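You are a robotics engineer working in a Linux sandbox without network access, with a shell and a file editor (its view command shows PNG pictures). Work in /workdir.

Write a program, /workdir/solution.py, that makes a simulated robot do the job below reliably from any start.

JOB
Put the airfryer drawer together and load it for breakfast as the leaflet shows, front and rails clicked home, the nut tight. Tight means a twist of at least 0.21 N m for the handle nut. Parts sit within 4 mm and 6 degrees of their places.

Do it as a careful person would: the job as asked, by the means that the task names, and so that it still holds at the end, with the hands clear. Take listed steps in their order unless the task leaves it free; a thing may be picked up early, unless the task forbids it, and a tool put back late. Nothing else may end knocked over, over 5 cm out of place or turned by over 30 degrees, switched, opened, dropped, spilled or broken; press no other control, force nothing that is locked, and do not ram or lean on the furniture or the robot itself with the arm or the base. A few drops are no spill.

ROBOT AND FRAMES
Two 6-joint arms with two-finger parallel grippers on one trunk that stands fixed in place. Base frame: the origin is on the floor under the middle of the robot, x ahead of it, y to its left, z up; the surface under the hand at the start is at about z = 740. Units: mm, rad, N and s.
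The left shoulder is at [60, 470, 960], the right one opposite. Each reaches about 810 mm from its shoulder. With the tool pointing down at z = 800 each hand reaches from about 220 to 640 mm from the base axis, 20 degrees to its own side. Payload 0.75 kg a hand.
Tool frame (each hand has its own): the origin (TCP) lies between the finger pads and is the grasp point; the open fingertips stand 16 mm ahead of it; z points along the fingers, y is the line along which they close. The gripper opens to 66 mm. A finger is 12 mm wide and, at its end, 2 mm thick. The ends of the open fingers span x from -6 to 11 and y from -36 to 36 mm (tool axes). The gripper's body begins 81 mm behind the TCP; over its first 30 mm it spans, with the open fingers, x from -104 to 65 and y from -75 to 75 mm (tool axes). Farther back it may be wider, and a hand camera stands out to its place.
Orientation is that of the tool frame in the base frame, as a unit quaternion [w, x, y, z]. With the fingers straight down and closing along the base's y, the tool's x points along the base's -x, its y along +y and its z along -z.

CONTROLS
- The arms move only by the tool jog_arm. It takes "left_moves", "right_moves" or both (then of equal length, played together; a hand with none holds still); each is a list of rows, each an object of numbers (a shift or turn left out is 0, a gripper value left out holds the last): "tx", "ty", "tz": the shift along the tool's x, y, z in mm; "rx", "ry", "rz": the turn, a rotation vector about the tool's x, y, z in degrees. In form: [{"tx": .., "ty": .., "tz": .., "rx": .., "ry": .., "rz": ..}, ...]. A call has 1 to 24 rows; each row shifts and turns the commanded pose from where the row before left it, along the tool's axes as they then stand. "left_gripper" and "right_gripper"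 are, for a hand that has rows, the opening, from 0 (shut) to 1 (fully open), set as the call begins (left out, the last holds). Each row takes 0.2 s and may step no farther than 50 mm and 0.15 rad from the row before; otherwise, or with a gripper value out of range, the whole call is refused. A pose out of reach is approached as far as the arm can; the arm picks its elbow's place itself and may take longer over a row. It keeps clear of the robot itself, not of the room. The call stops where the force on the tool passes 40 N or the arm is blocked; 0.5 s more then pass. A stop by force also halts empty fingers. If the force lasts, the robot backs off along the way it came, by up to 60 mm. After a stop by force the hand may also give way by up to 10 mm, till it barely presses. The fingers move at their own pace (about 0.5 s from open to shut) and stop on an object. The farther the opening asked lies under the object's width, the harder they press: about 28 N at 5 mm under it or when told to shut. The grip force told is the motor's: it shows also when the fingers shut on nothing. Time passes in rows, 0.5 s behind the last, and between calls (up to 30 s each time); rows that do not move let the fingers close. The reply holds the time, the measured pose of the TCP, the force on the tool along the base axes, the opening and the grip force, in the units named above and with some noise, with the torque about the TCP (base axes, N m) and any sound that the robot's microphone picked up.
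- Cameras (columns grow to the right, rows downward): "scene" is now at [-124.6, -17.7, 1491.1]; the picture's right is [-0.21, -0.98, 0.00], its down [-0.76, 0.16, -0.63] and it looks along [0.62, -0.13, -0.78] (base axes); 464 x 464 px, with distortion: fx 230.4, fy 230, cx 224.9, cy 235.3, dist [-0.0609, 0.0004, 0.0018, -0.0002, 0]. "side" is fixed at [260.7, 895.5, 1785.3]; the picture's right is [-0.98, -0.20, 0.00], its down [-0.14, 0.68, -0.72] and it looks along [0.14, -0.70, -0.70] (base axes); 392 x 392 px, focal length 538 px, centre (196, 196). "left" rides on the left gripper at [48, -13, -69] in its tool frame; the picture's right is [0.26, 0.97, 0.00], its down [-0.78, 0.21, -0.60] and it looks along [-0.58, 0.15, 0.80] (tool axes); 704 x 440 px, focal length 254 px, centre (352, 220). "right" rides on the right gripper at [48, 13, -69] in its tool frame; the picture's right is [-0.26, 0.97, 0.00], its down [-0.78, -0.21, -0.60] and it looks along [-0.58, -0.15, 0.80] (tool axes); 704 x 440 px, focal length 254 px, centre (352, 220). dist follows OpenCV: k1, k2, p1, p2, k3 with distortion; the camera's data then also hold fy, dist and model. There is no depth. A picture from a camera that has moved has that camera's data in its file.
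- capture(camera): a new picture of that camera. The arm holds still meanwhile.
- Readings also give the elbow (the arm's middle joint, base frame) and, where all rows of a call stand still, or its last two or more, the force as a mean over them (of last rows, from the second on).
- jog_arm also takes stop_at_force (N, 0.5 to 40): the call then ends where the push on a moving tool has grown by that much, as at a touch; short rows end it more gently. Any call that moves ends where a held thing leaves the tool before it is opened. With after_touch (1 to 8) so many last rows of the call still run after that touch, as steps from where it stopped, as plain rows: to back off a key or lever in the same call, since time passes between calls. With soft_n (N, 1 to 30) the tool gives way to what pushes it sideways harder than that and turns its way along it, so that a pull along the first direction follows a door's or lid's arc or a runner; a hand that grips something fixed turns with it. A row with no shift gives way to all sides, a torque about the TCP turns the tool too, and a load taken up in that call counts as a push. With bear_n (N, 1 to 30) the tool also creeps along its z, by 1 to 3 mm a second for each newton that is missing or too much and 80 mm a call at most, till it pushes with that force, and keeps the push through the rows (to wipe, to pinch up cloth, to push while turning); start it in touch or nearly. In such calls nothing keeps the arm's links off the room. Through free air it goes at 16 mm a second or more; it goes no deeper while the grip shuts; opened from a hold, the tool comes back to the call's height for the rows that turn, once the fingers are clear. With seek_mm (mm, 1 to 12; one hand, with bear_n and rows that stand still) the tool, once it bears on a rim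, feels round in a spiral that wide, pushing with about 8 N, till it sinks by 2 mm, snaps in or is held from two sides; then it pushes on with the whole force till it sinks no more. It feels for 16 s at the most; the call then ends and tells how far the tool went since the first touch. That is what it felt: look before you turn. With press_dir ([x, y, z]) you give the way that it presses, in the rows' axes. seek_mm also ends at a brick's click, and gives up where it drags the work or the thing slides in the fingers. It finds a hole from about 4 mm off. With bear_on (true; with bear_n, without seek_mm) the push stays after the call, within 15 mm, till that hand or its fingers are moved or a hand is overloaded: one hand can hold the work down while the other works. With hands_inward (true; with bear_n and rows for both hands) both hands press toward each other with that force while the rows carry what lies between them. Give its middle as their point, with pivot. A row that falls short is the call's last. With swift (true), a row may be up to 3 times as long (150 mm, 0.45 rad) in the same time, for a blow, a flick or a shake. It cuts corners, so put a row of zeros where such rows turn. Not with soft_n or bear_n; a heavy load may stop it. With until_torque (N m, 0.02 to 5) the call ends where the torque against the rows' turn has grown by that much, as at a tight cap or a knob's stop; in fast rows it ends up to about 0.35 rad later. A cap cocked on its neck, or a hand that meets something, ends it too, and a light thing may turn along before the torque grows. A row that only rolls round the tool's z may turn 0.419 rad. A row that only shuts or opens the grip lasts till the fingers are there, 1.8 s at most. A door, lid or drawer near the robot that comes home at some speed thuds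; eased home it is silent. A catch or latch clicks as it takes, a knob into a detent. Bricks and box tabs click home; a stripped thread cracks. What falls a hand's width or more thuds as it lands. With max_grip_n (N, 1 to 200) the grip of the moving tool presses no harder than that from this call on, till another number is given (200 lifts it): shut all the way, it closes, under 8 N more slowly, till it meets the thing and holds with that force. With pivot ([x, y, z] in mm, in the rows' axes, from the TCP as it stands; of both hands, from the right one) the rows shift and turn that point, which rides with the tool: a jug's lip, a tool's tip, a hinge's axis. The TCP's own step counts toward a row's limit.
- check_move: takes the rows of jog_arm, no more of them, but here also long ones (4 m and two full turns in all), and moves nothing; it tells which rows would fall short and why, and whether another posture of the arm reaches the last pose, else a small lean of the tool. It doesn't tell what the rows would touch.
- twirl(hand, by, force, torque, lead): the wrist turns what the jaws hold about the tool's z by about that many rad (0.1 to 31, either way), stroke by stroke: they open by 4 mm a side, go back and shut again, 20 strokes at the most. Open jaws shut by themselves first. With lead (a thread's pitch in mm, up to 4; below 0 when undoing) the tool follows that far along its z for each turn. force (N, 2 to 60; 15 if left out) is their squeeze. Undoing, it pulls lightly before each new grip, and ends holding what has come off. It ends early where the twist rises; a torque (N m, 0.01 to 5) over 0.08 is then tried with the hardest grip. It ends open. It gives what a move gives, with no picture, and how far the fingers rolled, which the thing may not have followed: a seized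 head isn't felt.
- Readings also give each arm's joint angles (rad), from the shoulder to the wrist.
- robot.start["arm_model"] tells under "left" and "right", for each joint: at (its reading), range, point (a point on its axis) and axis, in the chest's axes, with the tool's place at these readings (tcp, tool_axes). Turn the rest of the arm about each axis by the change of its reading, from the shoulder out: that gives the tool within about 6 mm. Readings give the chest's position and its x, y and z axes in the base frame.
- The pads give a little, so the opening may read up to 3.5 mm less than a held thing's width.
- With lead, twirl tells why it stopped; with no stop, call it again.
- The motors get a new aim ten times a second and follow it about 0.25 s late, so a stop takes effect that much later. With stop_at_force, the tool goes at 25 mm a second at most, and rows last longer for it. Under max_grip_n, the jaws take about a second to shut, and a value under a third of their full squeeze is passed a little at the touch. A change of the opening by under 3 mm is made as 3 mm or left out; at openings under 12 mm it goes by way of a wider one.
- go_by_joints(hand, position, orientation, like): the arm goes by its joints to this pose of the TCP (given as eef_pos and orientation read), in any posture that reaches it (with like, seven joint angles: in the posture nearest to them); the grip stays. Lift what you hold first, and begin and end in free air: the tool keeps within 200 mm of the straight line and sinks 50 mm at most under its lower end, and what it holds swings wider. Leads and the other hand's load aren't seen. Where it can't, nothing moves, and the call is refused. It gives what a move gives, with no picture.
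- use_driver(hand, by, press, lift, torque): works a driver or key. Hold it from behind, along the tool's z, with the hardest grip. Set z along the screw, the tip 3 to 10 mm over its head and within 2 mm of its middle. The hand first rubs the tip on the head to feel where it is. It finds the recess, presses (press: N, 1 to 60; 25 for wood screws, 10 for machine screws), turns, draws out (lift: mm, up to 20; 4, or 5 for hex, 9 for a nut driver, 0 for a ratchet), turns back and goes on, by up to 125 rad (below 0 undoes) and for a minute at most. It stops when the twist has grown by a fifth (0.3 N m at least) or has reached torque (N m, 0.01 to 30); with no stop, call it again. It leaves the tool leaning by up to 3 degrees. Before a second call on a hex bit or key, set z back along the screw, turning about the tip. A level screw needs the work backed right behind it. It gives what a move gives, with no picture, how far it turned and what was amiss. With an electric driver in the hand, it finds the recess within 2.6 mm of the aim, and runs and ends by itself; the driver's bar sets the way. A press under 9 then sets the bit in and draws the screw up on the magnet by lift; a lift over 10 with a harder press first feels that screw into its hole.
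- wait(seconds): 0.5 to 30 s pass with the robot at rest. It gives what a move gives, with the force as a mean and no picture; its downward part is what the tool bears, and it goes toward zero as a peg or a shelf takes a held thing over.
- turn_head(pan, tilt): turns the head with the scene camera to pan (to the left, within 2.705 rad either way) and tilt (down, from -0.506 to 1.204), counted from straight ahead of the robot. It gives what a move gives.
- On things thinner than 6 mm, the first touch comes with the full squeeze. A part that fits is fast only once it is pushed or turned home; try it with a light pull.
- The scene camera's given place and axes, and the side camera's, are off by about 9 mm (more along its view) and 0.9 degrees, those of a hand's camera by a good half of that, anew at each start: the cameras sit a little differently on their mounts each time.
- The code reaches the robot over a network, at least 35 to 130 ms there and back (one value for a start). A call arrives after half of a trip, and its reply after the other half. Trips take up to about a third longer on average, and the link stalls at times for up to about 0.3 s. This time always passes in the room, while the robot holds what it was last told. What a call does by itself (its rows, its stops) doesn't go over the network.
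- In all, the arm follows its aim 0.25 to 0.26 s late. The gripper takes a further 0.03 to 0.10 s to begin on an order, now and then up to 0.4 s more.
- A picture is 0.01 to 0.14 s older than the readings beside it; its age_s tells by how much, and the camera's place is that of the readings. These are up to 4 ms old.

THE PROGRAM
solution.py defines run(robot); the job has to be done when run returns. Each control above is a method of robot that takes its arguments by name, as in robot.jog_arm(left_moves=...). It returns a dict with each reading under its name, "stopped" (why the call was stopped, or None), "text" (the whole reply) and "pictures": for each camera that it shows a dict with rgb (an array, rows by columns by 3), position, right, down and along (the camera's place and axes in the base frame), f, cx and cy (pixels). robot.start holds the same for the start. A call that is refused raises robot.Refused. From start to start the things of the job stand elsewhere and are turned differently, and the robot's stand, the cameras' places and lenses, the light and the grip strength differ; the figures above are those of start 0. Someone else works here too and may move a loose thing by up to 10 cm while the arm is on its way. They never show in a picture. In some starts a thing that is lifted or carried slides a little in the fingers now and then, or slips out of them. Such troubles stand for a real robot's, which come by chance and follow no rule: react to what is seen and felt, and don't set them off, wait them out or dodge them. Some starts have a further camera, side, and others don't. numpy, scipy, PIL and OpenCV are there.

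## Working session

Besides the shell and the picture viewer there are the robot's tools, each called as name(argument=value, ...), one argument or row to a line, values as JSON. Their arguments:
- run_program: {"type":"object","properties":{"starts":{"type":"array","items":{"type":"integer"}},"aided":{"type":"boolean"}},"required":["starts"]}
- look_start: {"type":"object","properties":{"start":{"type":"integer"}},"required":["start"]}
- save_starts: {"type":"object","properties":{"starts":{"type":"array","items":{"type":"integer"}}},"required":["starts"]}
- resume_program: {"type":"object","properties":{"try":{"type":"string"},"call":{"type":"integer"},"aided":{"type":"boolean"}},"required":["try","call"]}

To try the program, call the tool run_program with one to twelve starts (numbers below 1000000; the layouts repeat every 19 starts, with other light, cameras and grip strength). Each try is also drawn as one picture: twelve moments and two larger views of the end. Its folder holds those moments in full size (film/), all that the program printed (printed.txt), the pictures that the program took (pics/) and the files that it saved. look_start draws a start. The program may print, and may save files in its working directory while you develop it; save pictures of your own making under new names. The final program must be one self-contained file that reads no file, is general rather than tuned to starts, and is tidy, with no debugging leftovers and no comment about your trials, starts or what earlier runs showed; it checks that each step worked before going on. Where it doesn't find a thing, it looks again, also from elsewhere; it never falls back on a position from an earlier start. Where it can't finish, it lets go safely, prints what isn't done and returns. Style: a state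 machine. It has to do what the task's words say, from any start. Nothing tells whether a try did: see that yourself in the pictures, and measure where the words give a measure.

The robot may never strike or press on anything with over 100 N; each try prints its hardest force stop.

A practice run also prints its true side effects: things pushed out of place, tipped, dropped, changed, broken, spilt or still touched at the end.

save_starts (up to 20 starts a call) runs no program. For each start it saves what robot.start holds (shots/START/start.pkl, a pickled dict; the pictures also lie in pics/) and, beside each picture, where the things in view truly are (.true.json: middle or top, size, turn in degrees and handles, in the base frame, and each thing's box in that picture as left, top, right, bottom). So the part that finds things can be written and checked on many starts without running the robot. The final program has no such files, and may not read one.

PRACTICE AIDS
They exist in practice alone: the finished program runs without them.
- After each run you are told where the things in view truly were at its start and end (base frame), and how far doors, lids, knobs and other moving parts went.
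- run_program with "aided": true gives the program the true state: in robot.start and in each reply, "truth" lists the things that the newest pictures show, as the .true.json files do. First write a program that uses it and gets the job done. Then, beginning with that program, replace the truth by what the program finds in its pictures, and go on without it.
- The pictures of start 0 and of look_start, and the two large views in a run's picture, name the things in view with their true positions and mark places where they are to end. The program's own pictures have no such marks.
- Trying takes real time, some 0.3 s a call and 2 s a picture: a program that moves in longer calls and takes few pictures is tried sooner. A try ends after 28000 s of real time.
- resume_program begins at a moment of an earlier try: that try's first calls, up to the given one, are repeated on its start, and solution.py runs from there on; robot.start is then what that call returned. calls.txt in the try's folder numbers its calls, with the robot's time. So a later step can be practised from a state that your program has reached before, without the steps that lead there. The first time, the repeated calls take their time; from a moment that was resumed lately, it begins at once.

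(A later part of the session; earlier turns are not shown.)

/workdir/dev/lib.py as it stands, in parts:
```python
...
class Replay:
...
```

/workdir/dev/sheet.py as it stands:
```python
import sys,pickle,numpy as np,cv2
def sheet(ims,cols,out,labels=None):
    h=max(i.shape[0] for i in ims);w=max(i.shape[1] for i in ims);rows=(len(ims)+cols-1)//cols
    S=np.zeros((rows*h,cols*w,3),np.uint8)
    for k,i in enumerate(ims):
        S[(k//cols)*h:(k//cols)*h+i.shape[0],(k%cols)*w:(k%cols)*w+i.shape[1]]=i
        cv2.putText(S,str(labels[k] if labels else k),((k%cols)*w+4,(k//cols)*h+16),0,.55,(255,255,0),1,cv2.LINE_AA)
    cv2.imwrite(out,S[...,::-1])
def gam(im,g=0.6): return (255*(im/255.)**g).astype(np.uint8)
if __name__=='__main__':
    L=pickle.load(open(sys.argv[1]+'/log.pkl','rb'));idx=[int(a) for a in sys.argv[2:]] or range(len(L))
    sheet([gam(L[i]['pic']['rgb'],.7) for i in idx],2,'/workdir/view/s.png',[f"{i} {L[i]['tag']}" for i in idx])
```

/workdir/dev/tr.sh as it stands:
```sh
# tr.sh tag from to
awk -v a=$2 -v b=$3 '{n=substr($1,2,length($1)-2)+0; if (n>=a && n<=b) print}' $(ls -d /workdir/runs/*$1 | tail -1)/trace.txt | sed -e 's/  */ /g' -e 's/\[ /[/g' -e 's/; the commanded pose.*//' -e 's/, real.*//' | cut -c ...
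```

run_program(
  starts=[424,426,429,430,437,439,441,442,444,448,451,453],
  aided=true,
)

```text
start 424: the program ran to its end; ended at 1936 s after 1146 calls; force stops 0; side effects: none; picture: runs/054_start424/film.png
truly, at the start (base frame, mm): fryer pan middle [558.0, -153.0, 789.0], turned -86.0 degrees; drawer handle middle [404.0, -287.0, 757.0], turned -89.0 degrees; crisper plate middle [584.0, 121.0, 773.0], turned 152.0 degrees; teal egg mould middle [393.0, 85.0, 768.0], turned -9.0 degrees; orange egg mould middle [326.0, 31.0, 768.0], turned -97.0 degrees; orange egg mould middle [459.0, 333.0, 766.0], turned -20.0 degrees; teal egg mould middle [520.0, 368.0, 760.0], turned -153.0 degrees; sausage spit middle [477.0, -410.0, 763.0], turned -89.0 degrees; sausage spit middle [478.0, -450.0, 763.0], turned -89.0 degrees; sausage spit middle [478.0, -490.0, 763.0], turned -89.0 degrees; sausage spit middle [479.0, -530.0, 763.0], turned -89.0 degrees; drawer front middle [539.0, -309.0, 790.0], turned -89.0 degrees; handle nut middle [355.0, -296.0, 755.0], turned 78.0 degrees; notched rail middle [401.0, -107.0, 761.0], turned -89.0 degrees; notched rail middle [349.0, -108.0, 761.0], turned -89.0 degrees; white kitchen board middle [476.0, -126.0, 755.0], turned -89.0 degrees
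truly, at the end (base frame, mm): fryer pan middle [438.0, -73.0, 789.0], turned -55.0 degrees; drawer handle middle [527.0, -201.0, 812.0], turned -58.0 degrees; crisper plate middle [435.0, -64.0, 777.0], turned 125.0 degrees; teal egg mould middle [439.0, -7.0, 772.0], turned 54.0 degrees; orange egg mould middle [490.0, -81.0, 772.0], turned 57.0 degrees; orange egg mould middle [379.0, -48.0, 772.0], turned -162.0 degrees; teal egg mould middle [431.0, -122.0, 772.0], turned -119.0 degrees; sausage spit middle [418.0, -49.0, 832.0], turned -55.0 degrees; sausage spit middle [463.0, -115.0, 832.0], turned -55.0 degrees; sausage spit middle [395.0, -15.0, 832.0], turned -55.0 degrees; sausage spit middle [440.0, -82.0, 832.0], turned -55.0 degrees; drawer front middle [501.0, -163.0, 800.0], turned -56.0 degrees; handle nut middle [508.0, -172.0, 829.0], turned -55.0 degrees; notched rail middle [496.0, -18.0, 827.0], turned 125.0 degrees; notched rail middle [367.0, -108.0, 827.0], turned -55.0 degrees
[892] check: the rail does not sit in its place
[1145] The drawer is put together and loaded.
JUDGE 14/14 seen, worst 4.1 plate[2 3 0]y0t0 mould[3 3 0]y0t0 mould[3 2 0]y0t0 mould[2 2 0]y0t0 mould[3 2 0]y0t0
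calls 1146 clock 1936 real 2072 cpu 231 troubles 1

start 426: the program ran to its end; ended at 627 s after 268 calls; force stops 0; side effects: fry front on the floor; picture: runs/054_start426/film.png
truly, at the start (base frame, mm): fryer pan middle [610.0, 56.0, 789.0], turned -102.0 degrees; drawer handle middle [351.0, -220.0, 757.0], turned 176.0 degrees; crisper plate middle [572.0, 382.0, 773.0], turned 82.0 degrees; teal egg mould middle [327.0, 328.0, 768.0], turned 30.0 degrees; orange egg mould middle [365.0, 179.0, 768.0], turned 87.0 degrees; orange egg mould middle [405.0, 341.0, 768.0], turned -91.0 degrees; teal egg mould middle [428.0, 534.0, 760.0], turned -120.0 degrees; sausage spit middle [474.0, -270.0, 763.0], turned -91.0 degrees; sausage spit middle [473.0, -310.0, 763.0], turned -91.0 degrees; sausage spit middle [472.0, -350.0, 763.0], turned -91.0 degrees; sausage spit middle [471.0, -390.0, 763.0], turned -91.0 degrees; drawer front middle [540.0, -171.0, 790.0], turned -91.0 degrees; handle nut middle [348.0, -143.0, 755.0], turned -91.0 degrees; notched rail middle [409.0, 36.0, 761.0], turned -91.0 degrees; notched rail middle [357.0, 37.0, 761.0], turned -91.0 degrees; white kitchen board middle [484.0, 15.0, 755.0], turned -91.0 degrees
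truly, at the end (base frame, mm): fryer pan middle [421.0, -14.0, 789.0], turned -176.0 degrees; drawer handle middle [351.0, -220.0, 757.0], turned 176.0 degrees; crisper plate middle [572.0, 382.0, 773.0], turned 82.0 degrees; teal egg mould middle [327.0, 328.0, 768.0], turned 30.0 degrees; orange egg mould middle [365.0, 179.0, 768.0], turned 87.0 degrees; orange egg mould middle [405.0, 341.0, 768.0], turned -91.0 degrees; teal egg mould middle [428.0, 534.0, 760.0], turned -120.0 degrees; sausage spit middle [474.0, -270.0, 763.0], turned -91.0 degrees; sausage spit middle [473.0, -310.0, 763.0], turned -91.0 degrees; sausage spit middle [472.0, -350.0, 763.0], turned -91.0 degrees; sausage spit middle [471.0, -390.0, 763.0], turned -91.0 degrees; drawer front middle [209.0, -316.0, 24.0], turned -137.0 degrees; handle nut middle [348.0, -143.0, 755.0], turned -91.0 degrees; notched rail middle [571.0, 230.0, 761.0], turned -13.0 degrees; notched rail middle [332.0, -346.0, 761.0], turned -94.0 degrees; white kitchen board middle [484.0, 15.0, 755.0], turned -91.0 degrees
[163] fit_in: the right hand was stopped on its way: stopped in row 24 (right hand): the held th
[164] recover: the front has left the fingers
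[267] decide: there is no way to put the front in
[267] decide: there is no way to put the front in
[267] decide: there is no way to put the front in
[267] decide: there is no way to put the front in
[267] decide: there is no way to put the front in
[267] decide: there is no way to put the front in
[267] decide: there is no way to put the front in
JUDGE 14/14 seen, worst 836.2 handle[-73 201 -55]y-8t0 plate[-167 -385   -4]y78t0 mould[  36 -312   -4]y0t0 mould[  99 -160   -4]y0t0 mould[  48 -319   -4]y0t0
calls 268 clock 597 real 793 cpu 212 troubles 9

start 429: the program ran to its end; ended at 1989 s after 1141 calls; force stops 0; side effects: none; picture: runs/054_start429/film.png
truly, at the start (base frame, mm): fryer pan middle [579.0, -33.0, 789.0], turned 72.0 degrees; drawer handle middle [410.0, -162.0, 757.0], turned -77.0 degrees; crisper plate middle [605.0, 207.0, 769.0], turned -6.0 degrees; teal egg mould middle [315.0, 185.0, 766.0], turned -6.0 degrees; orange egg mould middle [313.0, 411.0, 765.0], turned -103.0 degrees; orange egg mould middle [491.0, 523.0, 760.0], turned -116.0 degrees; teal egg mould middle [439.0, 396.0, 768.0], turned -94.0 degrees; sausage spit middle [486.0, -304.0, 763.0], turned -90.0 degrees; sausage spit middle [486.0, -344.0, 763.0], turned -90.0 degrees; sausage spit middle [486.0, -384.0, 763.0], turned -90.0 degrees; sausage spit middle [486.0, -424.0, 763.0], turned -90.0 degrees; drawer front middle [550.0, -204.0, 790.0], turned -90.0 degrees; handle nut middle [358.0, -180.0, 755.0], turned -90.0 degrees; notched rail middle [433.0, 11.0, 753.0], turned 97.0 degrees; notched rail middle [363.0, 0.0, 761.0], turned -90.0 degrees; white kitchen board middle [490.0, -20.0, 755.0], turned -90.0 degrees
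truly, at the end (base frame, mm): fryer pan middle [433.0, -94.0, 789.0], turned -4.0 degrees; drawer handle middle [589.0, -104.0, 812.0], turned -3.0 degrees; crisper plate middle [422.0, -92.0, 777.0], turned 174.0 degrees; teal egg mould middle [381.0, -52.0, 772.0], turned -60.0 degrees; orange egg mould middle [470.0, -61.0, 772.0], turned 176.0 degrees; orange egg mould middle [373.0, -123.0, 772.0], turned -39.0 degrees; teal egg mould middle [463.0, -133.0, 772.0], turned 51.0 degrees; sausage spit middle [486.0, -304.0, 763.0], turned -90.0 degrees; sausage spit middle [486.0, -344.0, 763.0], turned -90.0 degrees; sausage spit middle [486.0, -384.0, 763.0], turned -90.0 degrees; sausage spit middle [486.0, -424.0, 763.0], turned -90.0 degrees; drawer front middle [542.0, -102.0, 800.0], turned -4.0 degrees; handle nut middle [554.0, -103.0, 829.0], turned 4.0 degrees; notched rail middle [279.0, -111.0, 745.0], turned 116.0 degrees; notched rail middle [427.0, -14.0, 827.0], turned -4.0 degrees; white kitchen board middle [490.0, -20.0, 755.0], turned -90.0 degrees
[861] check: the orange mould does not sit in its place
[991] decide: there is no way to put the rail in
[1008] drag: the fingers did not get the pan
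[1083] drag: the fingers did not get the pan
[1140] decide: there is no way to put the rail in
[1140] decide: there is no way to put the rail in
[1140] decide: there is no way to put the rail in
[1140] decide: there is no way to put the rail in
[1140] decide: there is no way to put the rail in
JUDGE 14/14 seen, worst 329.5 mould[-1  3  0]y0t0 spit[  19 -201  -69]y-86t0 spit[  22 -241  -69]y-86t0 spit[  25 -281  -69]y-86t0 spit[  27 -321  -69]y-86t0
calls 1141 clock 1974 real 2072 cpu 267 troubles 9

start 430: the program ran to its end; ended at 1862 s after 1070 calls; force stops 0; side effects: none; picture: runs/054_start430/film.png
truly, at the start (base frame, mm): fryer pan middle [541.0, 19.0, 789.0], turned -177.0 degrees; drawer handle middle [370.0, -171.0, 757.0], turned -91.0 degrees; crisper plate middle [554.0, 221.0, 769.0], turned -9.0 degrees; teal egg mould middle [328.0, 142.0, 768.0], turned 63.0 degrees; orange egg mould middle [301.0, 223.0, 768.0], turned -25.0 degrees; orange egg mould middle [495.0, 402.0, 768.0], turned 163.0 degrees; teal egg mould middle [356.0, 320.0, 768.0], turned 120.0 degrees; sausage spit middle [440.0, -297.0, 763.0], turned -91.0 degrees; sausage spit middle [439.0, -337.0, 763.0], turned -91.0 degrees; sausage spit middle [439.0, -377.0, 763.0], turned -91.0 degrees; sausage spit middle [438.0, -417.0, 763.0], turned -91.0 degrees; drawer front middle [504.0, -197.0, 790.0], turned -91.0 degrees; handle nut middle [313.0, -171.0, 755.0], turned -91.0 degrees; notched rail middle [371.0, 9.0, 761.0], turned -91.0 degrees; notched rail middle [319.0, 9.0, 761.0], turned -91.0 degrees; white kitchen board middle [446.0, -12.0, 755.0], turned -91.0 degrees
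truly, at the end (base frame, mm): fryer pan middle [377.0, -10.0, 789.0], turned 163.0 degrees; drawer handle middle [228.0, 35.0, 812.0], turned 161.0 degrees; crisper plate middle [390.0, -14.0, 777.0], turned -16.0 degrees; teal egg mould middle [423.0, -61.0, 772.0], turned 123.0 degrees; orange egg mould middle [336.0, -36.0, 772.0], turned 20.0 degrees; orange egg mould middle [443.0, 8.0, 772.0], turned 89.0 degrees; teal egg mould middle [357.0, 33.0, 772.0], turned 88.0 degrees; sausage spit middle [332.0, 8.0, 832.0], turned 163.0 degrees; sausage spit middle [408.0, -15.0, 832.0], turned 163.0 degrees; sausage spit middle [370.0, -4.0, 832.0], turned 163.0 degrees; sausage spit middle [448.0, -25.0, 832.0], turned 163.0 degrees; drawer front middle [272.0, 22.0, 800.0], turned 164.0 degrees; handle nut middle [261.0, 25.0, 829.0], turned 170.0 degrees; notched rail middle [411.0, 62.0, 827.0], turned -17.0 degrees; notched rail middle [366.0, -88.0, 827.0], turned 163.0 degrees
[1069] The drawer is put together and loaded.
JUDGE 14/14 seen, worst 2.5 
calls 1070 clock 1862 real 1961 cpu 235 troubles 0

start 437: the program ran to its end; ended at 2317 s after 1491 calls; force stops 0; side effects: none; picture: runs/054_start437/film.png
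truly, at the start (base frame, mm): fryer pan middle [495.0, -111.0, 789.0], turned -90.0 degrees; drawer handle middle [365.0, -280.0, 757.0], turned -90.0 degrees; crisper plate middle [535.0, 117.0, 773.0], turned -19.0 degrees; teal egg mould middle [280.0, 211.0, 768.0], turned -127.0 degrees; orange egg mould middle [352.0, 76.0, 768.0], turned -170.0 degrees; orange egg mould middle [360.0, 167.0, 768.0], turned 88.0 degrees; teal egg mould middle [411.0, 311.0, 768.0], turned 70.0 degrees; sausage spit middle [436.0, -404.0, 763.0], turned -90.0 degrees; sausage spit middle [436.0, -444.0, 763.0], turned -90.0 degrees; sausage spit middle [436.0, -484.0, 763.0], turned -90.0 degrees; sausage spit middle [436.0, -524.0, 763.0], turned -90.0 degrees; drawer front middle [500.0, -304.0, 790.0], turned -90.0 degrees; handle nut middle [308.0, -280.0, 755.0], turned -90.0 degrees; notched rail middle [365.0, -100.0, 761.0], turned -90.0 degrees; notched rail middle [322.0, -116.0, 753.0], turned 82.0 degrees; white kitchen board middle [440.0, -120.0, 755.0], turned -90.0 degrees
truly, at the end (base frame, mm): fryer pan middle [409.0, -47.0, 789.0], turned -44.0 degrees; drawer handle middle [522.0, -156.0, 813.0], turned -45.0 degrees; crisper plate middle [402.0, -42.0, 777.0], turned -45.0 degrees; teal egg mould middle [395.0, 16.0, 772.0], turned -156.0 degrees; orange egg mould middle [345.0, -36.0, 772.0], turned -167.0 degrees; orange egg mould middle [459.0, -48.0, 772.0], turned 27.0 degrees; teal egg mould middle [409.0, -98.0, 772.0], turned 133.0 degrees; sausage spit middle [356.0, -1.0, 832.0], turned -44.0 degrees; sausage spit middle [384.0, -29.0, 832.0], turned -44.0 degrees; sausage spit middle [413.0, -56.0, 832.0], turned -44.0 degrees; sausage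 spit middle [441.0, -84.0, 832.0], turned -44.0 degrees; drawer front middle [488.0, -123.0, 801.0], turned -44.0 degrees; handle nut middle [497.0, -132.0, 830.0], turned 172.0 degrees; notched rail middle [347.0, -96.0, 827.0], turned -44.0 degrees; notched rail middle [455.0, 17.0, 827.0], turned 136.0 degrees; white kitchen board middle [441.0, -119.0, 755.0], turned -90.0 degrees
[247] push_home: the front did not click home
[888] check: the plate does not sit in its place
[1059] insert: the orange mould does not find the way into its seat
[1490] decide: there is no way to put the plate in
[1490] decide: there is no way to put the plate in
[1490] decide: there is no way to put the plate in
[1490] decide: there is no way to put the plate in
[1490] decide: there is no way to put the plate in
[1490] decide: there is no way to put the plate in
JUDGE 14/14 seen, worst 3.8 plate[ 3 -1  0]y-1t0 mould[ 3 -1  0]y0t0 mould[ 3 -2  0]y0t0
calls 1491 clock 2312 real 2534 cpu 327 troubles 9

start 439: the program ran to its end; ended at 1938 s after 1221 calls; force stops 0; side effects: none; picture: runs/054_start439/film.png
truly, at the start (base frame, mm): fryer pan middle [588.0, -123.0, 789.0], turned 131.0 degrees; drawer handle middle [416.0, -290.0, 757.0], turned -88.0 degrees; crisper plate middle [599.0, 175.0, 769.0], turned 176.0 degrees; teal egg mould middle [322.0, 49.0, 768.0], turned -21.0 degrees; orange egg mould middle [321.0, 221.0, 768.0], turned -70.0 degrees; orange egg mould middle [475.0, 300.0, 768.0], turned -176.0 degrees; teal egg mould middle [479.0, 380.0, 760.0], turned 146.0 degrees; sausage spit middle [491.0, -413.0, 763.0], turned -88.0 degrees; sausage spit middle [493.0, -453.0, 763.0], turned -88.0 degrees; sausage spit middle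 [494.0, -493.0, 763.0], turned -88.0 degrees; sausage spit middle [495.0, -533.0, 763.0], turned -88.0 degrees; drawer front middle [552.0, -310.0, 790.0], turned -88.0 degrees; handle nut middle [343.0, -303.0, 755.0], turned 43.0 degrees; notched rail middle [411.0, -110.0, 761.0], turned -88.0 degrees; notched rail middle [359.0, -112.0, 761.0], turned -88.0 degrees; white kitchen board middle [486.0, -128.0, 755.0], turned -88.0 degrees
truly, at the end (base frame, mm): fryer pan middle [423.0, -27.0, 789.0], turned -66.0 degrees; drawer handle middle [486.0, -171.0, 812.0], turned -69.0 degrees; crisper plate middle [421.0, -20.0, 777.0], turned 114.0 degrees; teal egg mould middle [436.0, 36.0, 772.0], turned 3.0 degrees; orange egg mould middle [472.0, -46.0, 772.0], turned -167.0 degrees; orange egg mould middle [371.0, 6.0, 772.0], turned 117.0 degrees; teal egg mould middle [407.0, -76.0, 772.0], turned 167.0 degrees; sausage spit middle [391.0, 36.0, 832.0], turned -66.0 degrees; sausage spit middle [407.0, -1.0, 832.0], turned -66.0 degrees; sausage spit middle [424.0, -37.0, 832.0], turned -66.0 degrees; sausage spit middle [440.0, -73.0, 832.0], turned -66.0 degrees; drawer front middle [468.0, -127.0, 800.0], turned -66.0 degrees; handle nut middle [473.0, -138.0, 829.0], turned 88.0 degrees; notched rail middle [347.0, -49.0, 827.0], turned -66.0 degrees; notched rail middle [490.0, 15.0, 827.0], turned 114.0 degrees
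[1220] The drawer is put together and loaded.
JUDGE 14/14 seen, worst 5.6 plate[4 1 0]y0t0 mould[4 2 0]y0t0 mould[4 1 0]y0t0 mould[5 2 0]y0t0 mould[5 1 0]y0t0
calls 1221 clock 1938 real 2011 cpu 236 troubles 0

start 441: the program ran to its end; ended at 2140 s after 1323 calls; force stops 0; side effects: none; picture: runs/054_start441/film.png
truly, at the start (base frame, mm): fryer pan middle [495.0, -111.0, 789.0], turned -90.0 degrees; drawer handle middle [365.0, -280.0, 757.0], turned -90.0 degrees; crisper plate middle [545.0, 127.0, 773.0], turned -69.0 degrees; teal egg mould middle [277.0, 242.0, 768.0], turned 124.0 degrees; orange egg mould middle [298.0, 123.0, 768.0], turned -108.0 degrees; orange egg mould middle [355.0, 205.0, 768.0], turned -90.0 degrees; teal egg mould middle [472.0, 381.0, 760.0], turned -95.0 degrees; sausage spit middle [436.0, -404.0, 763.0], turned -90.0 degrees; sausage spit middle [436.0, -444.0, 763.0], turned -90.0 degrees; sausage spit middle [436.0, -484.0, 763.0], turned -90.0 degrees; sausage spit middle [436.0, -524.0, 763.0], turned -90.0 degrees; drawer front middle [500.0, -304.0, 790.0], turned -90.0 degrees; handle nut middle [308.0, -280.0, 755.0], turned -90.0 degrees; notched rail middle [365.0, -100.0, 761.0], turned -90.0 degrees; notched rail middle [313.0, -100.0, 761.0], turned -90.0 degrees; white kitchen board middle [440.0, -120.0, 755.0], turned -90.0 degrees
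truly, at the end (base frame, mm): fryer pan middle [399.0, -42.0, 789.0], turned -70.0 degrees; drawer handle middle [452.0, -190.0, 812.0], turned -73.0 degrees; crisper plate middle [396.0, -33.0, 777.0], turned -70.0 degrees; teal egg mould middle [415.0, 22.0, 772.0], turned 86.0 degrees; orange egg mould middle [347.0, -3.0, 772.0], turned -70.0 degrees; orange egg mould middle [446.0, -63.0, 772.0], turned 172.0 degrees; teal egg mould middle [378.0, -88.0, 772.0], turned -104.0 degrees; sausage spit middle [370.0, 23.0, 832.0], turned -70.0 degrees; sausage spit middle [398.0, -51.0, 832.0], turned -70.0 degrees; sausage spit middle [384.0, -15.0, 832.0], turned -70.0 degrees; sausage spit middle [411.0, -90.0, 832.0], turned -70.0 degrees; drawer front middle [437.0, -145.0, 800.0], turned -69.0 degrees; handle nut middle [441.0, -156.0, 829.0], turned -54.0 degrees; notched rail middle [468.0, -4.0, 827.0], turned -69.0 degrees; notched rail middle [321.0, -59.0, 827.0], turned -70.0 degrees; orange t-shirt middle [634.0, 554.0, 775.0], its own corners (two of the hem, then the upper outer ends) [[693.0, 579.0, 741.0], [643.0, 532.0, 741.0], [528.0, 565.0, 741.0], [609.0, 593.0, 741.0]], the middle of its top edge [618.0, 575.0, 817.0], 17% lying open
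[139] fetch: the right hand was stopped in lifting: stopped in row 8 (right hand): the held thin
[140] recover: the front has left the fingers
[212] push_home: the front did not click home
[1002] check: the rail does not sit in its place
[1018] fetch: the fingers did not get the rail
[1038] fetch: the fingers did not get the rail
[1322] The drawer is put together and loaded.
JUDGE 14/14 seen, worst 2.6 
calls 1323 clock 2140 real 2178 cpu 215 troubles 6

start 442: the program ran to its end; ended at 1970 s after 1129 calls; force stops 0; side effects: none; picture: runs/054_start442/film.png
truly, at the start (base frame, mm): fryer pan middle [538.0, -15.0, 789.0], turned 178.0 degrees; drawer handle middle [437.0, -258.0, 757.0], turned -4.0 degrees; crisper plate middle [570.0, 361.0, 769.0], turned -29.0 degrees; teal egg mould middle [466.0, 156.0, 768.0], turned -66.0 degrees; orange egg mould middle [325.0, 323.0, 768.0], turned 121.0 degrees; orange egg mould middle [401.0, 306.0, 768.0], turned -91.0 degrees; teal egg mould middle [402.0, 386.0, 768.0], turned -91.0 degrees; sausage spit middle [476.0, -304.0, 763.0], turned -91.0 degrees; sausage spit middle [475.0, -344.0, 763.0], turned -91.0 degrees; sausage spit middle [475.0, -384.0, 763.0], turned -91.0 degrees; sausage spit middle [474.0, -424.0, 763.0], turned -91.0 degrees; drawer front middle [541.0, -204.0, 790.0], turned -91.0 degrees; handle nut middle [330.0, -175.0, 755.0], turned 89.0 degrees; notched rail middle [408.0, 1.0, 761.0], turned -91.0 degrees; notched rail middle [343.0, 5.0, 753.0], turned -90.0 degrees; white kitchen board middle [482.0, -20.0, 755.0], turned -91.0 degrees
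truly, at the end (base frame, mm): fryer pan middle [426.0, -17.0, 789.0], turned 176.0 degrees; drawer handle middle [270.0, -4.0, 812.0], turned 172.0 degrees; crisper plate middle [438.0, -20.0, 777.0], turned 176.0 degrees; teal egg mould middle [480.0, -59.0, 772.0], turned 36.0 degrees; orange egg mould middle [485.0, 13.0, 772.0], turned 13.0 degrees; orange egg mould middle [390.0, -53.0, 772.0], turned 83.0 degrees; teal egg mould middle [395.0, 20.0, 772.0], turned -139.0 degrees; sausage spit middle [379.0, -10.0, 832.0], turned 176.0 degrees; sausage spit middle [418.0, -13.0, 832.0], turned 175.0 degrees; sausage spit middle [458.0, -15.0, 832.0], turned 176.0 degrees; sausage spit middle [498.0, -18.0, 832.0], turned 176.0 degrees; drawer front middle [317.0, -9.0, 800.0], turned 176.0 degrees; handle nut middle [305.0, -8.0, 829.0], turned 1.0 degrees; notched rail middle [431.0, -97.0, 827.0], turned 176.0 degrees; notched rail middle [444.0, 60.0, 827.0], turned 176.0 degrees
[1128] The drawer is put together and loaded.
JUDGE 14/14 seen, worst 2.5 
calls 1129 clock 1969 real 1874 cpu 193 troubles 0

start 444: the program ran to its end; ended at 1978 s after 1169 calls; force stops 0; side effects: none; picture: runs/054_start444/film.png
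truly, at the start (base frame, mm): fryer pan middle [590.0, -210.0, 789.0], turned -163.0 degrees; drawer handle middle [415.0, -330.0, 757.0], turned -90.0 degrees; crisper plate middle [623.0, 112.0, 769.0], turned -105.0 degrees; teal egg mould middle [386.0, 294.0, 765.0], turned -38.0 degrees; orange egg mould middle [315.0, 60.0, 766.0], turned 121.0 degrees; orange egg mould middle [485.0, 294.0, 765.0], turned -70.0 degrees; teal egg mould middle [407.0, 151.0, 768.0], turned -33.0 degrees; sausage spit middle [486.0, -455.0, 763.0], turned -90.0 degrees; sausage spit middle [486.0, -495.0, 763.0], turned -90.0 degrees; sausage spit middle [486.0, -535.0, 763.0], turned -90.0 degrees; sausage spit middle [486.0, -575.0, 763.0], turned -90.0 degrees; drawer front middle [550.0, -354.0, 790.0], turned -90.0 degrees; handle nut middle [358.0, -330.0, 755.0], turned -90.0 degrees; notched rail middle [403.0, -139.0, 753.0], turned 87.0 degrees; notched rail middle [363.0, -150.0, 761.0], turned -90.0 degrees; white kitchen board middle [490.0, -170.0, 755.0], turned -90.0 degrees
truly, at the end (base frame, mm): fryer pan middle [406.0, -66.0, 789.0], turned -94.0 degrees; drawer handle middle [395.0, -222.0, 812.0], turned -96.0 degrees; crisper plate middle [409.0, -56.0, 777.0], turned -93.0 degrees; teal egg mould middle [371.0, -99.0, 772.0], turned -146.0 degrees; orange egg mould middle [375.0, -10.0, 772.0], turned 90.0 degrees; orange egg mould middle [443.0, -103.0, 772.0], turned 148.0 degrees; teal egg mould middle [447.0, -13.0, 772.0], turned -65.0 degrees; sausage spit middle [404.0, -35.0, 832.0], turned -94.0 degrees; sausage spit middle [402.0, -75.0, 832.0], turned -94.0 degrees; sausage spit middle [399.0, -115.0, 832.0], turned -94.0 degrees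; sausage spit middle [406.0, 5.0, 832.0], turned -94.0 degrees; drawer front middle [399.0, -176.0, 800.0], turned -94.0 degrees; handle nut middle [398.0, -188.0, 829.0], turned -99.0 degrees; notched rail middle [328.0, -50.0, 827.0], turned 86.0 degrees; notched rail middle [485.0, -60.0, 827.0], turned 86.0 degrees
[881] push_home: the rail did not click home
[1168] The drawer is put together and loaded.
JUDGE 14/14 seen, worst 3.9 mould[2 3 0]y0t0 mould[3 1 0]y0t0 mould[1 3 0]y0t0
calls 1169 clock 1978 real 2068 cpu 239 troubles 1

start 448: the program ran to its end; ended at 1818 s after 1159 calls; force stops 0; side effects: none; picture: runs/054_start448/film.png
truly, at the start (base frame, mm): fryer pan middle [579.0, -33.0, 789.0], turned 72.0 degrees; drawer handle middle [410.0, -162.0, 757.0], turned -77.0 degrees; crisper plate middle [605.0, 207.0, 769.0], turned -7.0 degrees; teal egg mould middle [315.0, 184.0, 766.0], turned -6.0 degrees; orange egg mould middle [313.0, 411.0, 765.0], turned -103.0 degrees; orange egg mould middle [491.0, 523.0, 760.0], turned -116.0 degrees; teal egg mould middle [439.0, 396.0, 768.0], turned -94.0 degrees; sausage spit middle [486.0, -305.0, 763.0], turned -90.0 degrees; sausage spit middle [486.0, -345.0, 763.0], turned -90.0 degrees; sausage spit middle [486.0, -385.0, 763.0], turned -90.0 degrees; sausage spit middle [486.0, -425.0, 763.0], turned -90.0 degrees; drawer front middle [550.0, -204.0, 790.0], turned -90.0 degrees; handle nut middle [358.0, -180.0, 755.0], turned -90.0 degrees; notched rail middle [433.0, 11.0, 753.0], turned 97.0 degrees; notched rail middle [363.0, 0.0, 761.0], turned -90.0 degrees; white kitchen board middle [490.0, -20.0, 755.0], turned -90.0 degrees
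truly, at the end (base frame, mm): fryer pan middle [414.0, -8.0, 789.0], turned -180.0 degrees; drawer handle middle [257.0, -8.0, 812.0], turned 178.0 degrees; crisper plate middle [427.0, -8.0, 777.0], turned 0.0 degrees; teal egg mould middle [472.0, -44.0, 772.0], turned 145.0 degrees; orange egg mould middle [381.0, -44.0, 772.0], turned 65.0 degrees; orange egg mould middle [471.0, 28.0, 772.0], turned 155.0 degrees; teal egg mould middle [381.0, 28.0, 772.0], turned -168.0 degrees; sausage spit middle [486.0, -1.0, 832.0], turned -180.0 degrees; sausage spit middle [406.0, -2.0, 832.0], turned -180.0 degrees; sausage spit middle [365.0, -1.0, 832.0], turned -180.0 degrees; sausage spit middle [446.0, -1.0, 832.0], turned -180.0 degrees; drawer front middle [304.0, -8.0, 800.0], turned -180.0 degrees; handle nut middle [292.0, -9.0, 829.0], turned 174.0 degrees; notched rail middle [426.0, -86.0, 827.0], turned 0.0 degrees; notched rail middle [425.0, 71.0, 827.0], turned 0.0 degrees
[850] push_home: the rail did not click home
[1158] The drawer is put together and loaded.
JUDGE 14/14 seen, worst 2.5 
calls 1159 clock 1818 real 1950 cpu 211 troubles 1

start 451: the program ran to its end; ended at 2107 s after 1250 calls; force stops 0; side effects: none; picture: runs/054_start451/film.png
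truly, at the start (base frame, mm): fryer pan middle [629.0, -145.0, 789.0], turned -89.0 degrees; drawer handle middle [326.0, -423.0, 757.0], turned -52.0 degrees; crisper plate middle [551.0, 189.0, 773.0], turned 61.0 degrees; teal egg mould middle [338.0, 88.0, 768.0], turned 131.0 degrees; orange egg mould middle [335.0, 186.0, 768.0], turned -38.0 degrees; orange egg mould middle [532.0, 384.0, 760.0], turned 96.0 degrees; teal egg mould middle [405.0, 285.0, 768.0], turned -90.0 degrees; sausage spit middle [486.0, -405.0, 763.0], turned -90.0 degrees; sausage spit middle [486.0, -445.0, 763.0], turned -90.0 degrees; sausage spit middle [486.0, -485.0, 763.0], turned -90.0 degrees; sausage spit middle [486.0, -525.0, 763.0], turned -90.0 degrees; drawer front middle [550.0, -304.0, 790.0], turned -90.0 degrees; handle nut middle [358.0, -280.0, 755.0], turned -90.0 degrees; notched rail middle [415.0, -100.0, 761.0], turned -90.0 degrees; notched rail middle [363.0, -100.0, 761.0], turned -90.0 degrees; white kitchen board middle [490.0, -120.0, 755.0], turned -90.0 degrees
truly, at the end (base frame, mm): fryer pan middle [429.0, -48.0, 789.0], turned -72.0 degrees; drawer handle middle [478.0, -197.0, 812.0], turned -71.0 degrees; crisper plate middle [426.0, -37.0, 777.0], turned -72.0 degrees; teal egg mould middle [447.0, 16.0, 772.0], turned 135.0 degrees; orange egg mould middle [378.0, -6.0, 772.0], turned -64.0 degrees; orange egg mould middle [474.0, -69.0, 772.0], turned -63.0 degrees; teal egg mould middle [405.0, -91.0, 772.0], turned -56.0 degrees; sausage spit middle [415.0, -18.0, 832.0], turned -72.0 degrees; sausage spit middle [427.0, -57.0, 832.0], turned -73.0 degrees; sausage spit middle [403.0, 19.0, 832.0], turned -72.0 degrees; sausage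 spit middle [439.0, -95.0, 832.0], turned -73.0 degrees; drawer front middle [462.0, -152.0, 800.0], turned -72.0 degrees; handle nut middle [466.0, -164.0, 829.0], turned -136.0 degrees; notched rail middle [500.0, -13.0, 827.0], turned -72.0 degrees; notched rail middle [350.0, -61.0, 827.0], turned -72.0 degrees
[880] check: the orange mould does not sit in its place
[1249] The drawer is put together and loaded.
JUDGE 14/14 seen, worst 1.6 
calls 1250 clock 2107 real 2141 cpu 253 troubles 1

start 453: the program ran to its end; ended at 2122 s after 1324 calls; force stops 0; side effects: none; picture: runs/054_start453/film.png
truly, at the start (base frame, mm): fryer pan middle [623.0, 130.0, 789.0], turned -88.0 degrees; drawer handle middle [344.0, -271.0, 757.0], turned -70.0 degrees; crisper plate middle [557.0, 341.0, 773.0], turned -89.0 degrees; teal egg mould middle [369.0, 229.0, 768.0], turned 3.0 degrees; orange egg mould middle [305.0, 411.0, 765.0], turned 9.0 degrees; orange egg mould middle [400.0, 403.0, 768.0], turned -89.0 degrees; teal egg mould middle [515.0, 483.0, 768.0], turned -18.0 degrees; sausage spit middle [494.0, -205.0, 763.0], turned -89.0 degrees; sausage spit middle [495.0, -245.0, 763.0], turned -89.0 degrees; sausage spit middle [495.0, -285.0, 763.0], turned -89.0 degrees; sausage spit middle [496.0, -325.0, 763.0], turned -89.0 degrees; drawer front middle [545.0, -58.0, 772.0], turned 14.0 degrees; handle nut middle [363.0, -83.0, 755.0], turned -89.0 degrees; notched rail middle [411.0, 43.0, 753.0], turned -102.0 degrees; notched rail middle [365.0, 97.0, 761.0], turned -89.0 degrees; white kitchen board middle [492.0, 80.0, 755.0], turned -89.0 degrees
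truly, at the end (base frame, mm): fryer pan middle [420.0, -21.0, 789.0], turned 152.0 degrees; drawer handle middle [283.0, 54.0, 812.0], turned 148.0 degrees; crisper plate middle [432.0, -26.0, 777.0], turned -28.0 degrees; teal egg mould middle [455.0, -79.0, 772.0], turned 80.0 degrees; orange egg mould middle [375.0, -37.0, 772.0], turned 146.0 degrees; orange egg mould middle [488.0, -16.0, 772.0], turned 170.0 degrees; teal egg mould middle [409.0, 27.0, 772.0], turned -93.0 degrees; sausage spit middle [415.0, -12.0, 832.0], turned 152.0 degrees; sausage spit middle [380.0, 7.0, 832.0], turned 152.0 degrees; sausage spit middle [451.0, -30.0, 832.0], turned 152.0 degrees; sausage spit middle [486.0, -49.0, 832.0], turned 152.0 degrees; drawer front middle [324.0, 31.0, 800.0], turned 152.0 degrees; handle nut middle [313.0, 36.0, 829.0], turned -81.0 degrees; notched rail middle [467.0, 43.0, 827.0], turned 152.0 degrees; notched rail middle [394.0, -95.0, 827.0], turned 152.0 degrees
[879] insert: the teal mould does not come into line with its seat
[1323] The drawer is put together and loaded.
JUDGE 14/14 seen, worst 2.1 
calls 1324 clock 2121 real 2257 cpu 257 troubles 1
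```

```bash
cd /workdir/dev; sh tr.sh 054_start426 135 170 200; cat > tmp.py <<'E'
from lib import *
R=Replay('054_start426')
for e in R.log:
    if 150<=e[0]<=166:
        r=e[3];print(e[0],e[1],r.get('clock'),r.get('right_eef_pos'),r.get('right_grip_width'),r.get('right_wrist_force'),r.get('heard'),[(t['centre'],t['yaw'],t['tilt']) for t in r.get('truth',[]) if t['name']=='drawer front'] if e[1]=='capture' else len(e[2].get('right_moves',[])))
E
export OMP_NUM_THREADS=1 OPENBLAS_NUM_THREADS=1 PYTHONPATH=.:$PYTHONPATH; python3 tmp.py
```

```text
[135] look l pan:0.56/35 grip [0.8 -0.2 1.3] rot[-0.7 -0.2 -0. ] w2.8
[137] look l pan:0.58/33 grip [0.5 -0.2 1.4] rot[-1.8 -0.4 -1.6] w2.8
[139] look l pan:0.57/33 grip [0.5 -0. 2. ] rot[-2.6 -0.4 -3.1] w3.1
[141] look l pan:0.59/32 grip [0.2 -0.1 1.7] rot[-1.7 -0.9 -2.3] w3.1
[143] == search pan (254 s
[149] look r board:0.85/47 pan:0.80/85 handle:0.82/33 rail:0.81/43 
[149] == arrange (268 s
[149] == fetch front cost 1.8 right lean 10 at [0. 0. 78.] final (268 s
[153] look r board:0.85/41 pan:0.77/59 front:0.85/71 spit:0.84/30 spit:0.83/34 spit:0.84/32 spit:0.82/33 
[155] look r pan:0.82/46 front:0.83/97 spit:0.83/31 spit:0.83/32 
[160] closed 19.3 [-0.9 -0. 0. ] rot[-0. -0.1 -0. ]
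[162] look r pan:0.81/44 front:0.82/92 spit:0.83/33 spit:0.82/35 grip [-1.7 -0.3 1.6] rot[-0.7 0.8 -0.2] w19.3
[162] == fit_in front (298 s
[163] jog_arm: stopped in row 24 (right hand): the held thing left the tool
[163] !! fit_in: the right hand was stopped on its way: stopped in row 24 (right hand): the held thing left the tool
[163] == recover (304 s
[164] look r pan:0.86/44 front:0.22/64 seat [11.7 -1.4 93.8] rot[-0.5 0.5 -0.2] grip [-1.7 -0.3 1.6] rot[-0.7 0.8 -0.2] w0.0
[164] !! recover: the front has left the fingers
[164] == recover (304 s
[164] == search front (304 s
[167] look r board:0.86/48 pan:0.84/59 mould:0.72/26 
[167] == search front (310 s
150 jog_arm 273.1 [406.5, -51.4, 1066.6] 33.9 [5.6, 7.9, 4.9] None 1
151 jog_arm 278.5 [479.1, -100.7, 987.8] 33.9 [0.8, 0.8, 4.5] None 24
152 jog_arm 283.8 [525.4, -157.0, 919.6] 33.9 [7.2, 5.1, 0.9] None 24
153 capture None None None None None [([540.0, -171.0, 790.0], -91.0, 0)]
154 jog_arm 287.6 [531.8, -156.1, 861.8] 33.9 [-2.1, -1.8, -0.3] None 10
155 capture None None None None None [([540.0, -171.0, 790.0], -91.0, 0)]
156 jog_arm 289.5 [531.9, -154.9, 854.4] 33.9 [-5.4, -3.6, -1.2] None 5
157 jog_arm 291.4 [536.3, -152.8, 835.2] 33.9 [-0.9, -1.7, -1.2] None 7
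158 jog_arm 292.8 [534.9, -154.3, 835.0] 33.9 [1.1, 2.8, -1.4] None 4
159 jog_arm 294.2 [535.2, -154.6, 835.3] 33.9 [-2.3, -2.1, -1.9] None 4
160 jog_arm 295.2 [534.9, -154.7, 835.3] 19.3 [6.9, 4.6, 0.3] None 1
161 jog_arm 297.7 [532.7, -155.3, 860.3] 19.3 [3.3, 2.7, -2.4] None 9
162 capture None None None None None [([538.0, -170.0, 815.0], -91.0, 1)]
163 jog_arm 304.1 [311.0, -14.6, 936.4] 0.0 [4.7, 11.6, 2.7] thud, thud 24
164 capture None None None None None [([206.0, -315.0, 26.0], -116.0, 111)]
165 jog_arm 306.3 [310.1, -16.1, 936.6] 66.1 [-4.6, -10.3, -3.1] None 1
166 jog_arm 310.3 [278.6, 1.6, 1040.9] 66.1 [-4.5, -11.8, -7.5] None 16
```

View /workdir/runs/054_start426/film.png

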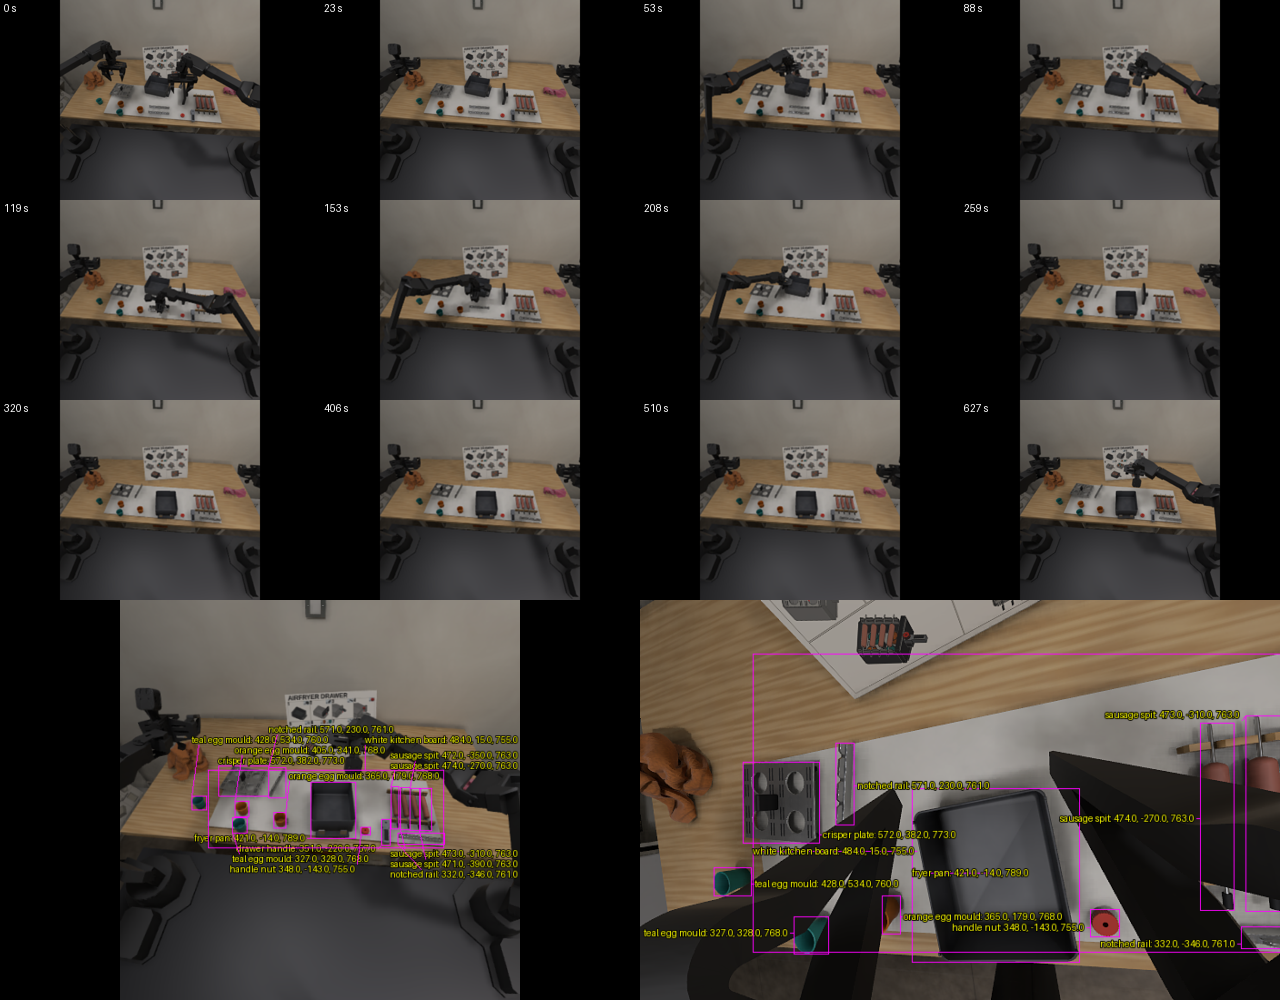

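```bash
cd /workdir/dev; cat slips.py | head -30; cd ../runs; grep -H "left the tool" 04[4-9]*/trace.txt 05*/trace.txt | grep -v '!!' | sed 's/jog_arm: stopped in//; s/: the held thing left the tool//' | cut -c1-90 | head -60; grep -H "has left the fingers" 04[4-9]*/trace.txt 05*/trace.txt | cut -c1-100
```

```text
from lib import *
for d in sorted(glob.glob('/workdir/runs/0*/log.pk')):
    tag=d.split('/')[-2]
    if tag[:3]<sys.argv[1]: continue
    try: L=load(tag)
    except Exception: continue
    out=[]
    for e in L:
        s=str(e[3].get('stopped') or '')+' '+str(e[3].get('heard') or '')
        if any(k in s for k in('left the','leaves','thud','slip','crack','no longer')): out.append(f'{e[0]} {s[:90]}')
    if out: print(tag,len(L),out[:3])
045_start206/trace.txt:[91]     row 5 (right hand); the commanded pose is now the measured
047_start310/trace.txt:[1116]     row 9 (right hand); the commanded pose is now the measur
048_start330/trace.txt:[911]     row 7 (right hand); the commanded pose is now the measure
049_start314/trace.txt:[1063]     row 6 (right hand); the commanded pose is now the measur
050_start401/trace.txt:[1074]     row 2 (left hand); the commanded pose is now the measure
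050_start403/trace.txt:[1033]     row 9 (right hand); the commanded pose is now the measur
050_start405/trace.txt:[1111]     row 9 (right hand); the commanded pose is now the measur
050_start407/trace.txt:[273]     row 9 (right hand); the commanded pose is now the measure
052_start413/trace.txt:[1224]     row 7 (right hand); the commanded pose is now the measur
052_start414/trace.txt:[1110]     row 5 (right hand); the commanded pose is now the measur
053_start424/trace.txt:[632]     row 5 (right hand); the commanded pose is now the measure
053_start424/trace.txt:[705]     row 6 (right hand); the commanded pose is now the measure
053_start427/trace.txt:[226]     row 6 (right hand); the commanded pose is now the measure
053_start427/trace.txt:[1171]     row 7 (right hand); the commanded pose is now the measur
053_start430/trace.txt:[196]     row 8 (right hand); the commanded pose is now the measure
053_start432/trace.txt:[141]     row 6 (right hand); the commanded pose is now the measure
053_start434/trace.txt:[47]     row 5 (right hand); the commanded pose is now the measured
053_start434/trace.txt:[1124]     row 8 (right hand); the commanded pose is now the measur
054_start426/trace.txt:[163]     row 24 (right hand); the commanded pose is now the measur
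054_start429/trace.txt:[1067]     row 5 (right hand); the commanded pose is now the measur
054_start441/trace.txt:[139]     row 8 (right hand); the commanded pose is now the measure
045_start206/trace.txt:[92] !! recover: the rail has left the fingers
047_start310/trace.txt:[1117] !! recover: the spit has left the fingers
048_start330/trace.txt:[912] !! recover: the spit has left the fingers
049_start313/trace.txt:[67] !! fetch: the rail has left the fingers
049_start314/trace.txt:[1064] !! recover: the spit has left the fingers
050_start403/trace.txt:[1034] !! recover: the spit has left the fingers
050_start405/trace.txt:[1112] !! recover: the spit has left the fingers
050_start407/trace.txt:[274] !! recover: the handle has left the fingers
052_start413/trace.txt:[1225] !! recover: the spit has left the fingers
052_start414/trace.txt:[1111] !! recover: the spit has left the fingers
053_start427/trace.txt:[227] !! recover: the front has left the fingers
053_start427/trace.txt:[1172] !! recover: the spit has left the fingers
053_start430/trace.txt:[74] !! fetch: the rail has left the fingers
053_start432/trace.txt:[142] !! recover: the front has left the fingers
053_start434/trace.txt:[48] !! recover: the front has left the fingers
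053_start434/trace.txt:[1125] !! recover: the spit has left the fingers
054_start426/trace.txt:[164] !! recover: the front has left the fingers
054_start441/trace.txt:[140] !! recover: the front has left the fingers
```

```bash
cd /workdir; grep -n -A1 "'front': (" /tmp/src_048/j_grasp.py /tmp/src_053/j_grasp.py src/j_grasp.py | cut -c1-220; grep -n "def front_shape" -A14 src/c_parts.py; cd runs; for r in 045 046 047 048 049 050 052 053 054; do echo $r $(grep -h "== fetch front" $r*/trace.txt | grep -o "at \[[^]]*\]" | sort | uniq -c | tr -s ' \n' ' '); done
```

```text
/tmp/src_048/j_grasp.py:34:    'front': (pinches([(0, y, 76) for y in (0, -20, 20)], [EX], 19.6, 14, cost=lambda p: abs(p[1]) / 20)
/tmp/src_048/j_grasp.py-35-              + pinches([(25, 0, 34)], [EY], 27., 16, [ry(-15 * DEG) @ -EX], seats=False)),
--
/tmp/src_053/j_grasp.py:35:    'front': (pinches([(0, y, 78.5) for y in (0, -20, 20)], [EX], 19.6, 14, cost=lambda p: abs(p[1]) / 20, slack=6.)
/tmp/src_053/j_grasp.py-36-              + pinches([(25, 0, 34)], [EY], 27., 16, [ry(-15 * DEG) @ -EX], seats=False)),
--
src/j_grasp.py:35:    'front': (pinches([(0, y, 78) for y in (0, -20, 20)], [EX], 19.6, 14, cost=lambda p: abs(p[1]) / 20, slack=6.)
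src/j_grasp.py-36-              + pinches([(25, 0, 34)], [EY], 27., 16, [ry(-15 * DEG) @ -EX], seats=False)),
21:def front_shape():
22-    s = Shape(4.).solid(box(-9.8, 9.7, -84.95, 84.95, -.3, 83.9), tone=-1).solid(box(9, 37.5, -13.5, 13.5, 22.5, 44), tone=-1)
23-    s.solid(lathe((2.7, 44), (2.7, 74.3), x=26.4, n=12), crease=0)
24-    return s.mark([(10, y, z) for y, z in ((-80, 72), (80, 72), (80, 79), (-80, 79))], (1, 0, 0), tone=1).done()
25-
26-
27-def handle_shape():
28-    shaft = np.vstack([round_rectangle(12.3 - k, 8.9 - k, 4.8 - k, x, n=4)[:, [2, 0, 1]] + [0, 0, 8.9]
29-                       for x, k in ((19.6, 0), (80.6, 0), (84, 1.5), (85.4, 4.5))])
30-    s = Shape(3.).solid(box(-14.5, 20.3, -13.9, 13.9, 0, 17.6), tone=-1).solid(shaft, tone=-1, crease=0)
31-    s.mark(ring(3.7, 17.6, n=12), tone=-1).mark(ring(3.7, 0, n=12), -UP, tone=-1)
32-    return s.mark(rectangle(30.4, 78.35, -7.95, 7.95, 17.9), tone=-1).done()
33-
34-
35-def nut_shape():
045 1 at [ 0. 0. 76.]
046 1 at [ 0. 0. 76.]
047 11 at [ 0. 0. 76.]
048 7 at [ 0. 0. 76.] 1 at [25. 0. 34.]
049 12 at [ 0. 0. 76.]
050 11 at [ 0. 0. 76.] 2 at [25. 0. 34.]
052 13 at [ 0. 0. 76.]
053 14 at [ 0. 0. 78.5] 2 at [25. 0. 34.]
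054 13 at [ 0. 0. 78.] 1 at [25. 0. 34.]
```

```bash
cd /workdir/dev; sh tr.sh 054_start441 125 142 200; sh tr.sh 053_start427 215 228 200;  sh tr.sh 053_start432 130 143 200; sh tr.sh 053_start434 36 49 200
```

```text
[126] == search pan (238 s
[129] look r board:0.84/60 pan:0.82/82 front:0.80/29 plate:0.65/35 handle:0.79/25 rail:0.76/30 
[129] == arrange (244 s
[129] == fetch front cost 0.8 right lean 0 at [0. 0. 78.] final (244 s
[132] look r board:0.85/31 front:0.82/66 spit:0.81/31 spit:0.81/31 spit:0.79/31 
[134] look r front:0.81/82 spit:0.81/37 spit:0.82/32 
[138] closed 19.6 [-0.5 -0. -0.3] rot[-0. -0.2 0. ]
[139] jog_arm: stopped in row 8 (right hand): the held thing left the tool
[139] !! fetch: the right hand was stopped in lifting: stopped in row 8 (right hand): the held thing left the tool
[139] == recover (265 s
[140] look r front:0.39/55 spit:0.82/37 spit:0.82/25 spit:0.83/34 grip [-0.5 -0. -0.3] rot[-0. -0.2 0. ] w0.0
[140] !! recover: the front has left the fingers
[140] == recover (265 s
[140] == search front (265 s
[217] look r board:0.84/31 front:0.82/70 spit:0.79/30 spit:0.78/26 spit:0.78/31 spit:0.77/30 rail:0.69/32 
[219] look r front:0.74/87 spit:0.81/36 spit:0.81/33 
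[225] closed 19.4 [-0.4 -0. -0.8] rot[-0. -0.1 -0. ]
[226] jog_arm: stopped in row 6 (right hand): the held thing left the tool
[226] !! fetch: the right hand was stopped in lifting: stopped in row 6 (right hand): the held thing left the tool
[226] == recover (394 s
[227] look r front:0.48/55 spit:0.81/36 spit:0.79/32 grip [0.9 -0.7 -1.3] rot[-1.8 4.1 -0.1] w0.0
[227] !! recover: the front has left the fingers
[227] == recover (394 s
[227] == search front (394 s
[131] look r board:0.86/28 front:0.84/70 spit:0.85/29 spit:0.83/28 spit:0.85/28 
[133] look r front:0.85/82 spit:0.84/35 spit:0.86/31 
[138] closed 19.4 [-0. -0. -0.4] rot[-0. -0.1 0. ]
[140] look r front:0.84/74 spit:0.85/36 spit:0.86/31 grip [0.1 -0.1 0. ] rot[-0.8 -0.3 -0. ] w19.4
[140] == fit_in front (278 s
[141] jog_arm: stopped in row 6 (right hand): the held thing left the tool
[141] !! fit_in: the right hand was stopped on its way: stopped in row 6 (right hand): the held thing left the tool
[141] == recover (280 s
[142] look r pan:0.83/55 front:0.14/41 seat [68.8 -2. 37.6] rot[-0. -0.1 -11. ] grip [0.1 -0.1 0. ] rot[-0.8 -0.3 -0. ] w0.0
[142] !! recover: the front has left the fingers
[142] == recover (280 s
[142] == search front (280 s
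[37] look r pan:0.74/79 front:0.80/153 rail:0.71/37 
[44] closed 27.6 [1. 0. 0.1] rot[0. 0.1 -0. ]
[46] look r pan:0.79/28 front:0.70/141 rail:0.70/36 grip [1.1 0.3 0. ] rot[0.2 0.1 -0.1] w27.6
[46] == hand_over front (116 s
[47] jog_arm: stopped in row 5 (right hand): the held thing left the tool
[47] !! hand_over: the right hand was stopped on its way: stopped in row 5 (right hand): the held thing left the tool
[47] == recover (118 s
[48] look r front:0.17/149 rail:0.80/44 grip [1.1 0.3 0. ] rot[0.2 0.1 -0.1] w0.0
[48] !! recover: the front has left the fingers
[48] == recover (118 s
[48] == search front (118 s
```

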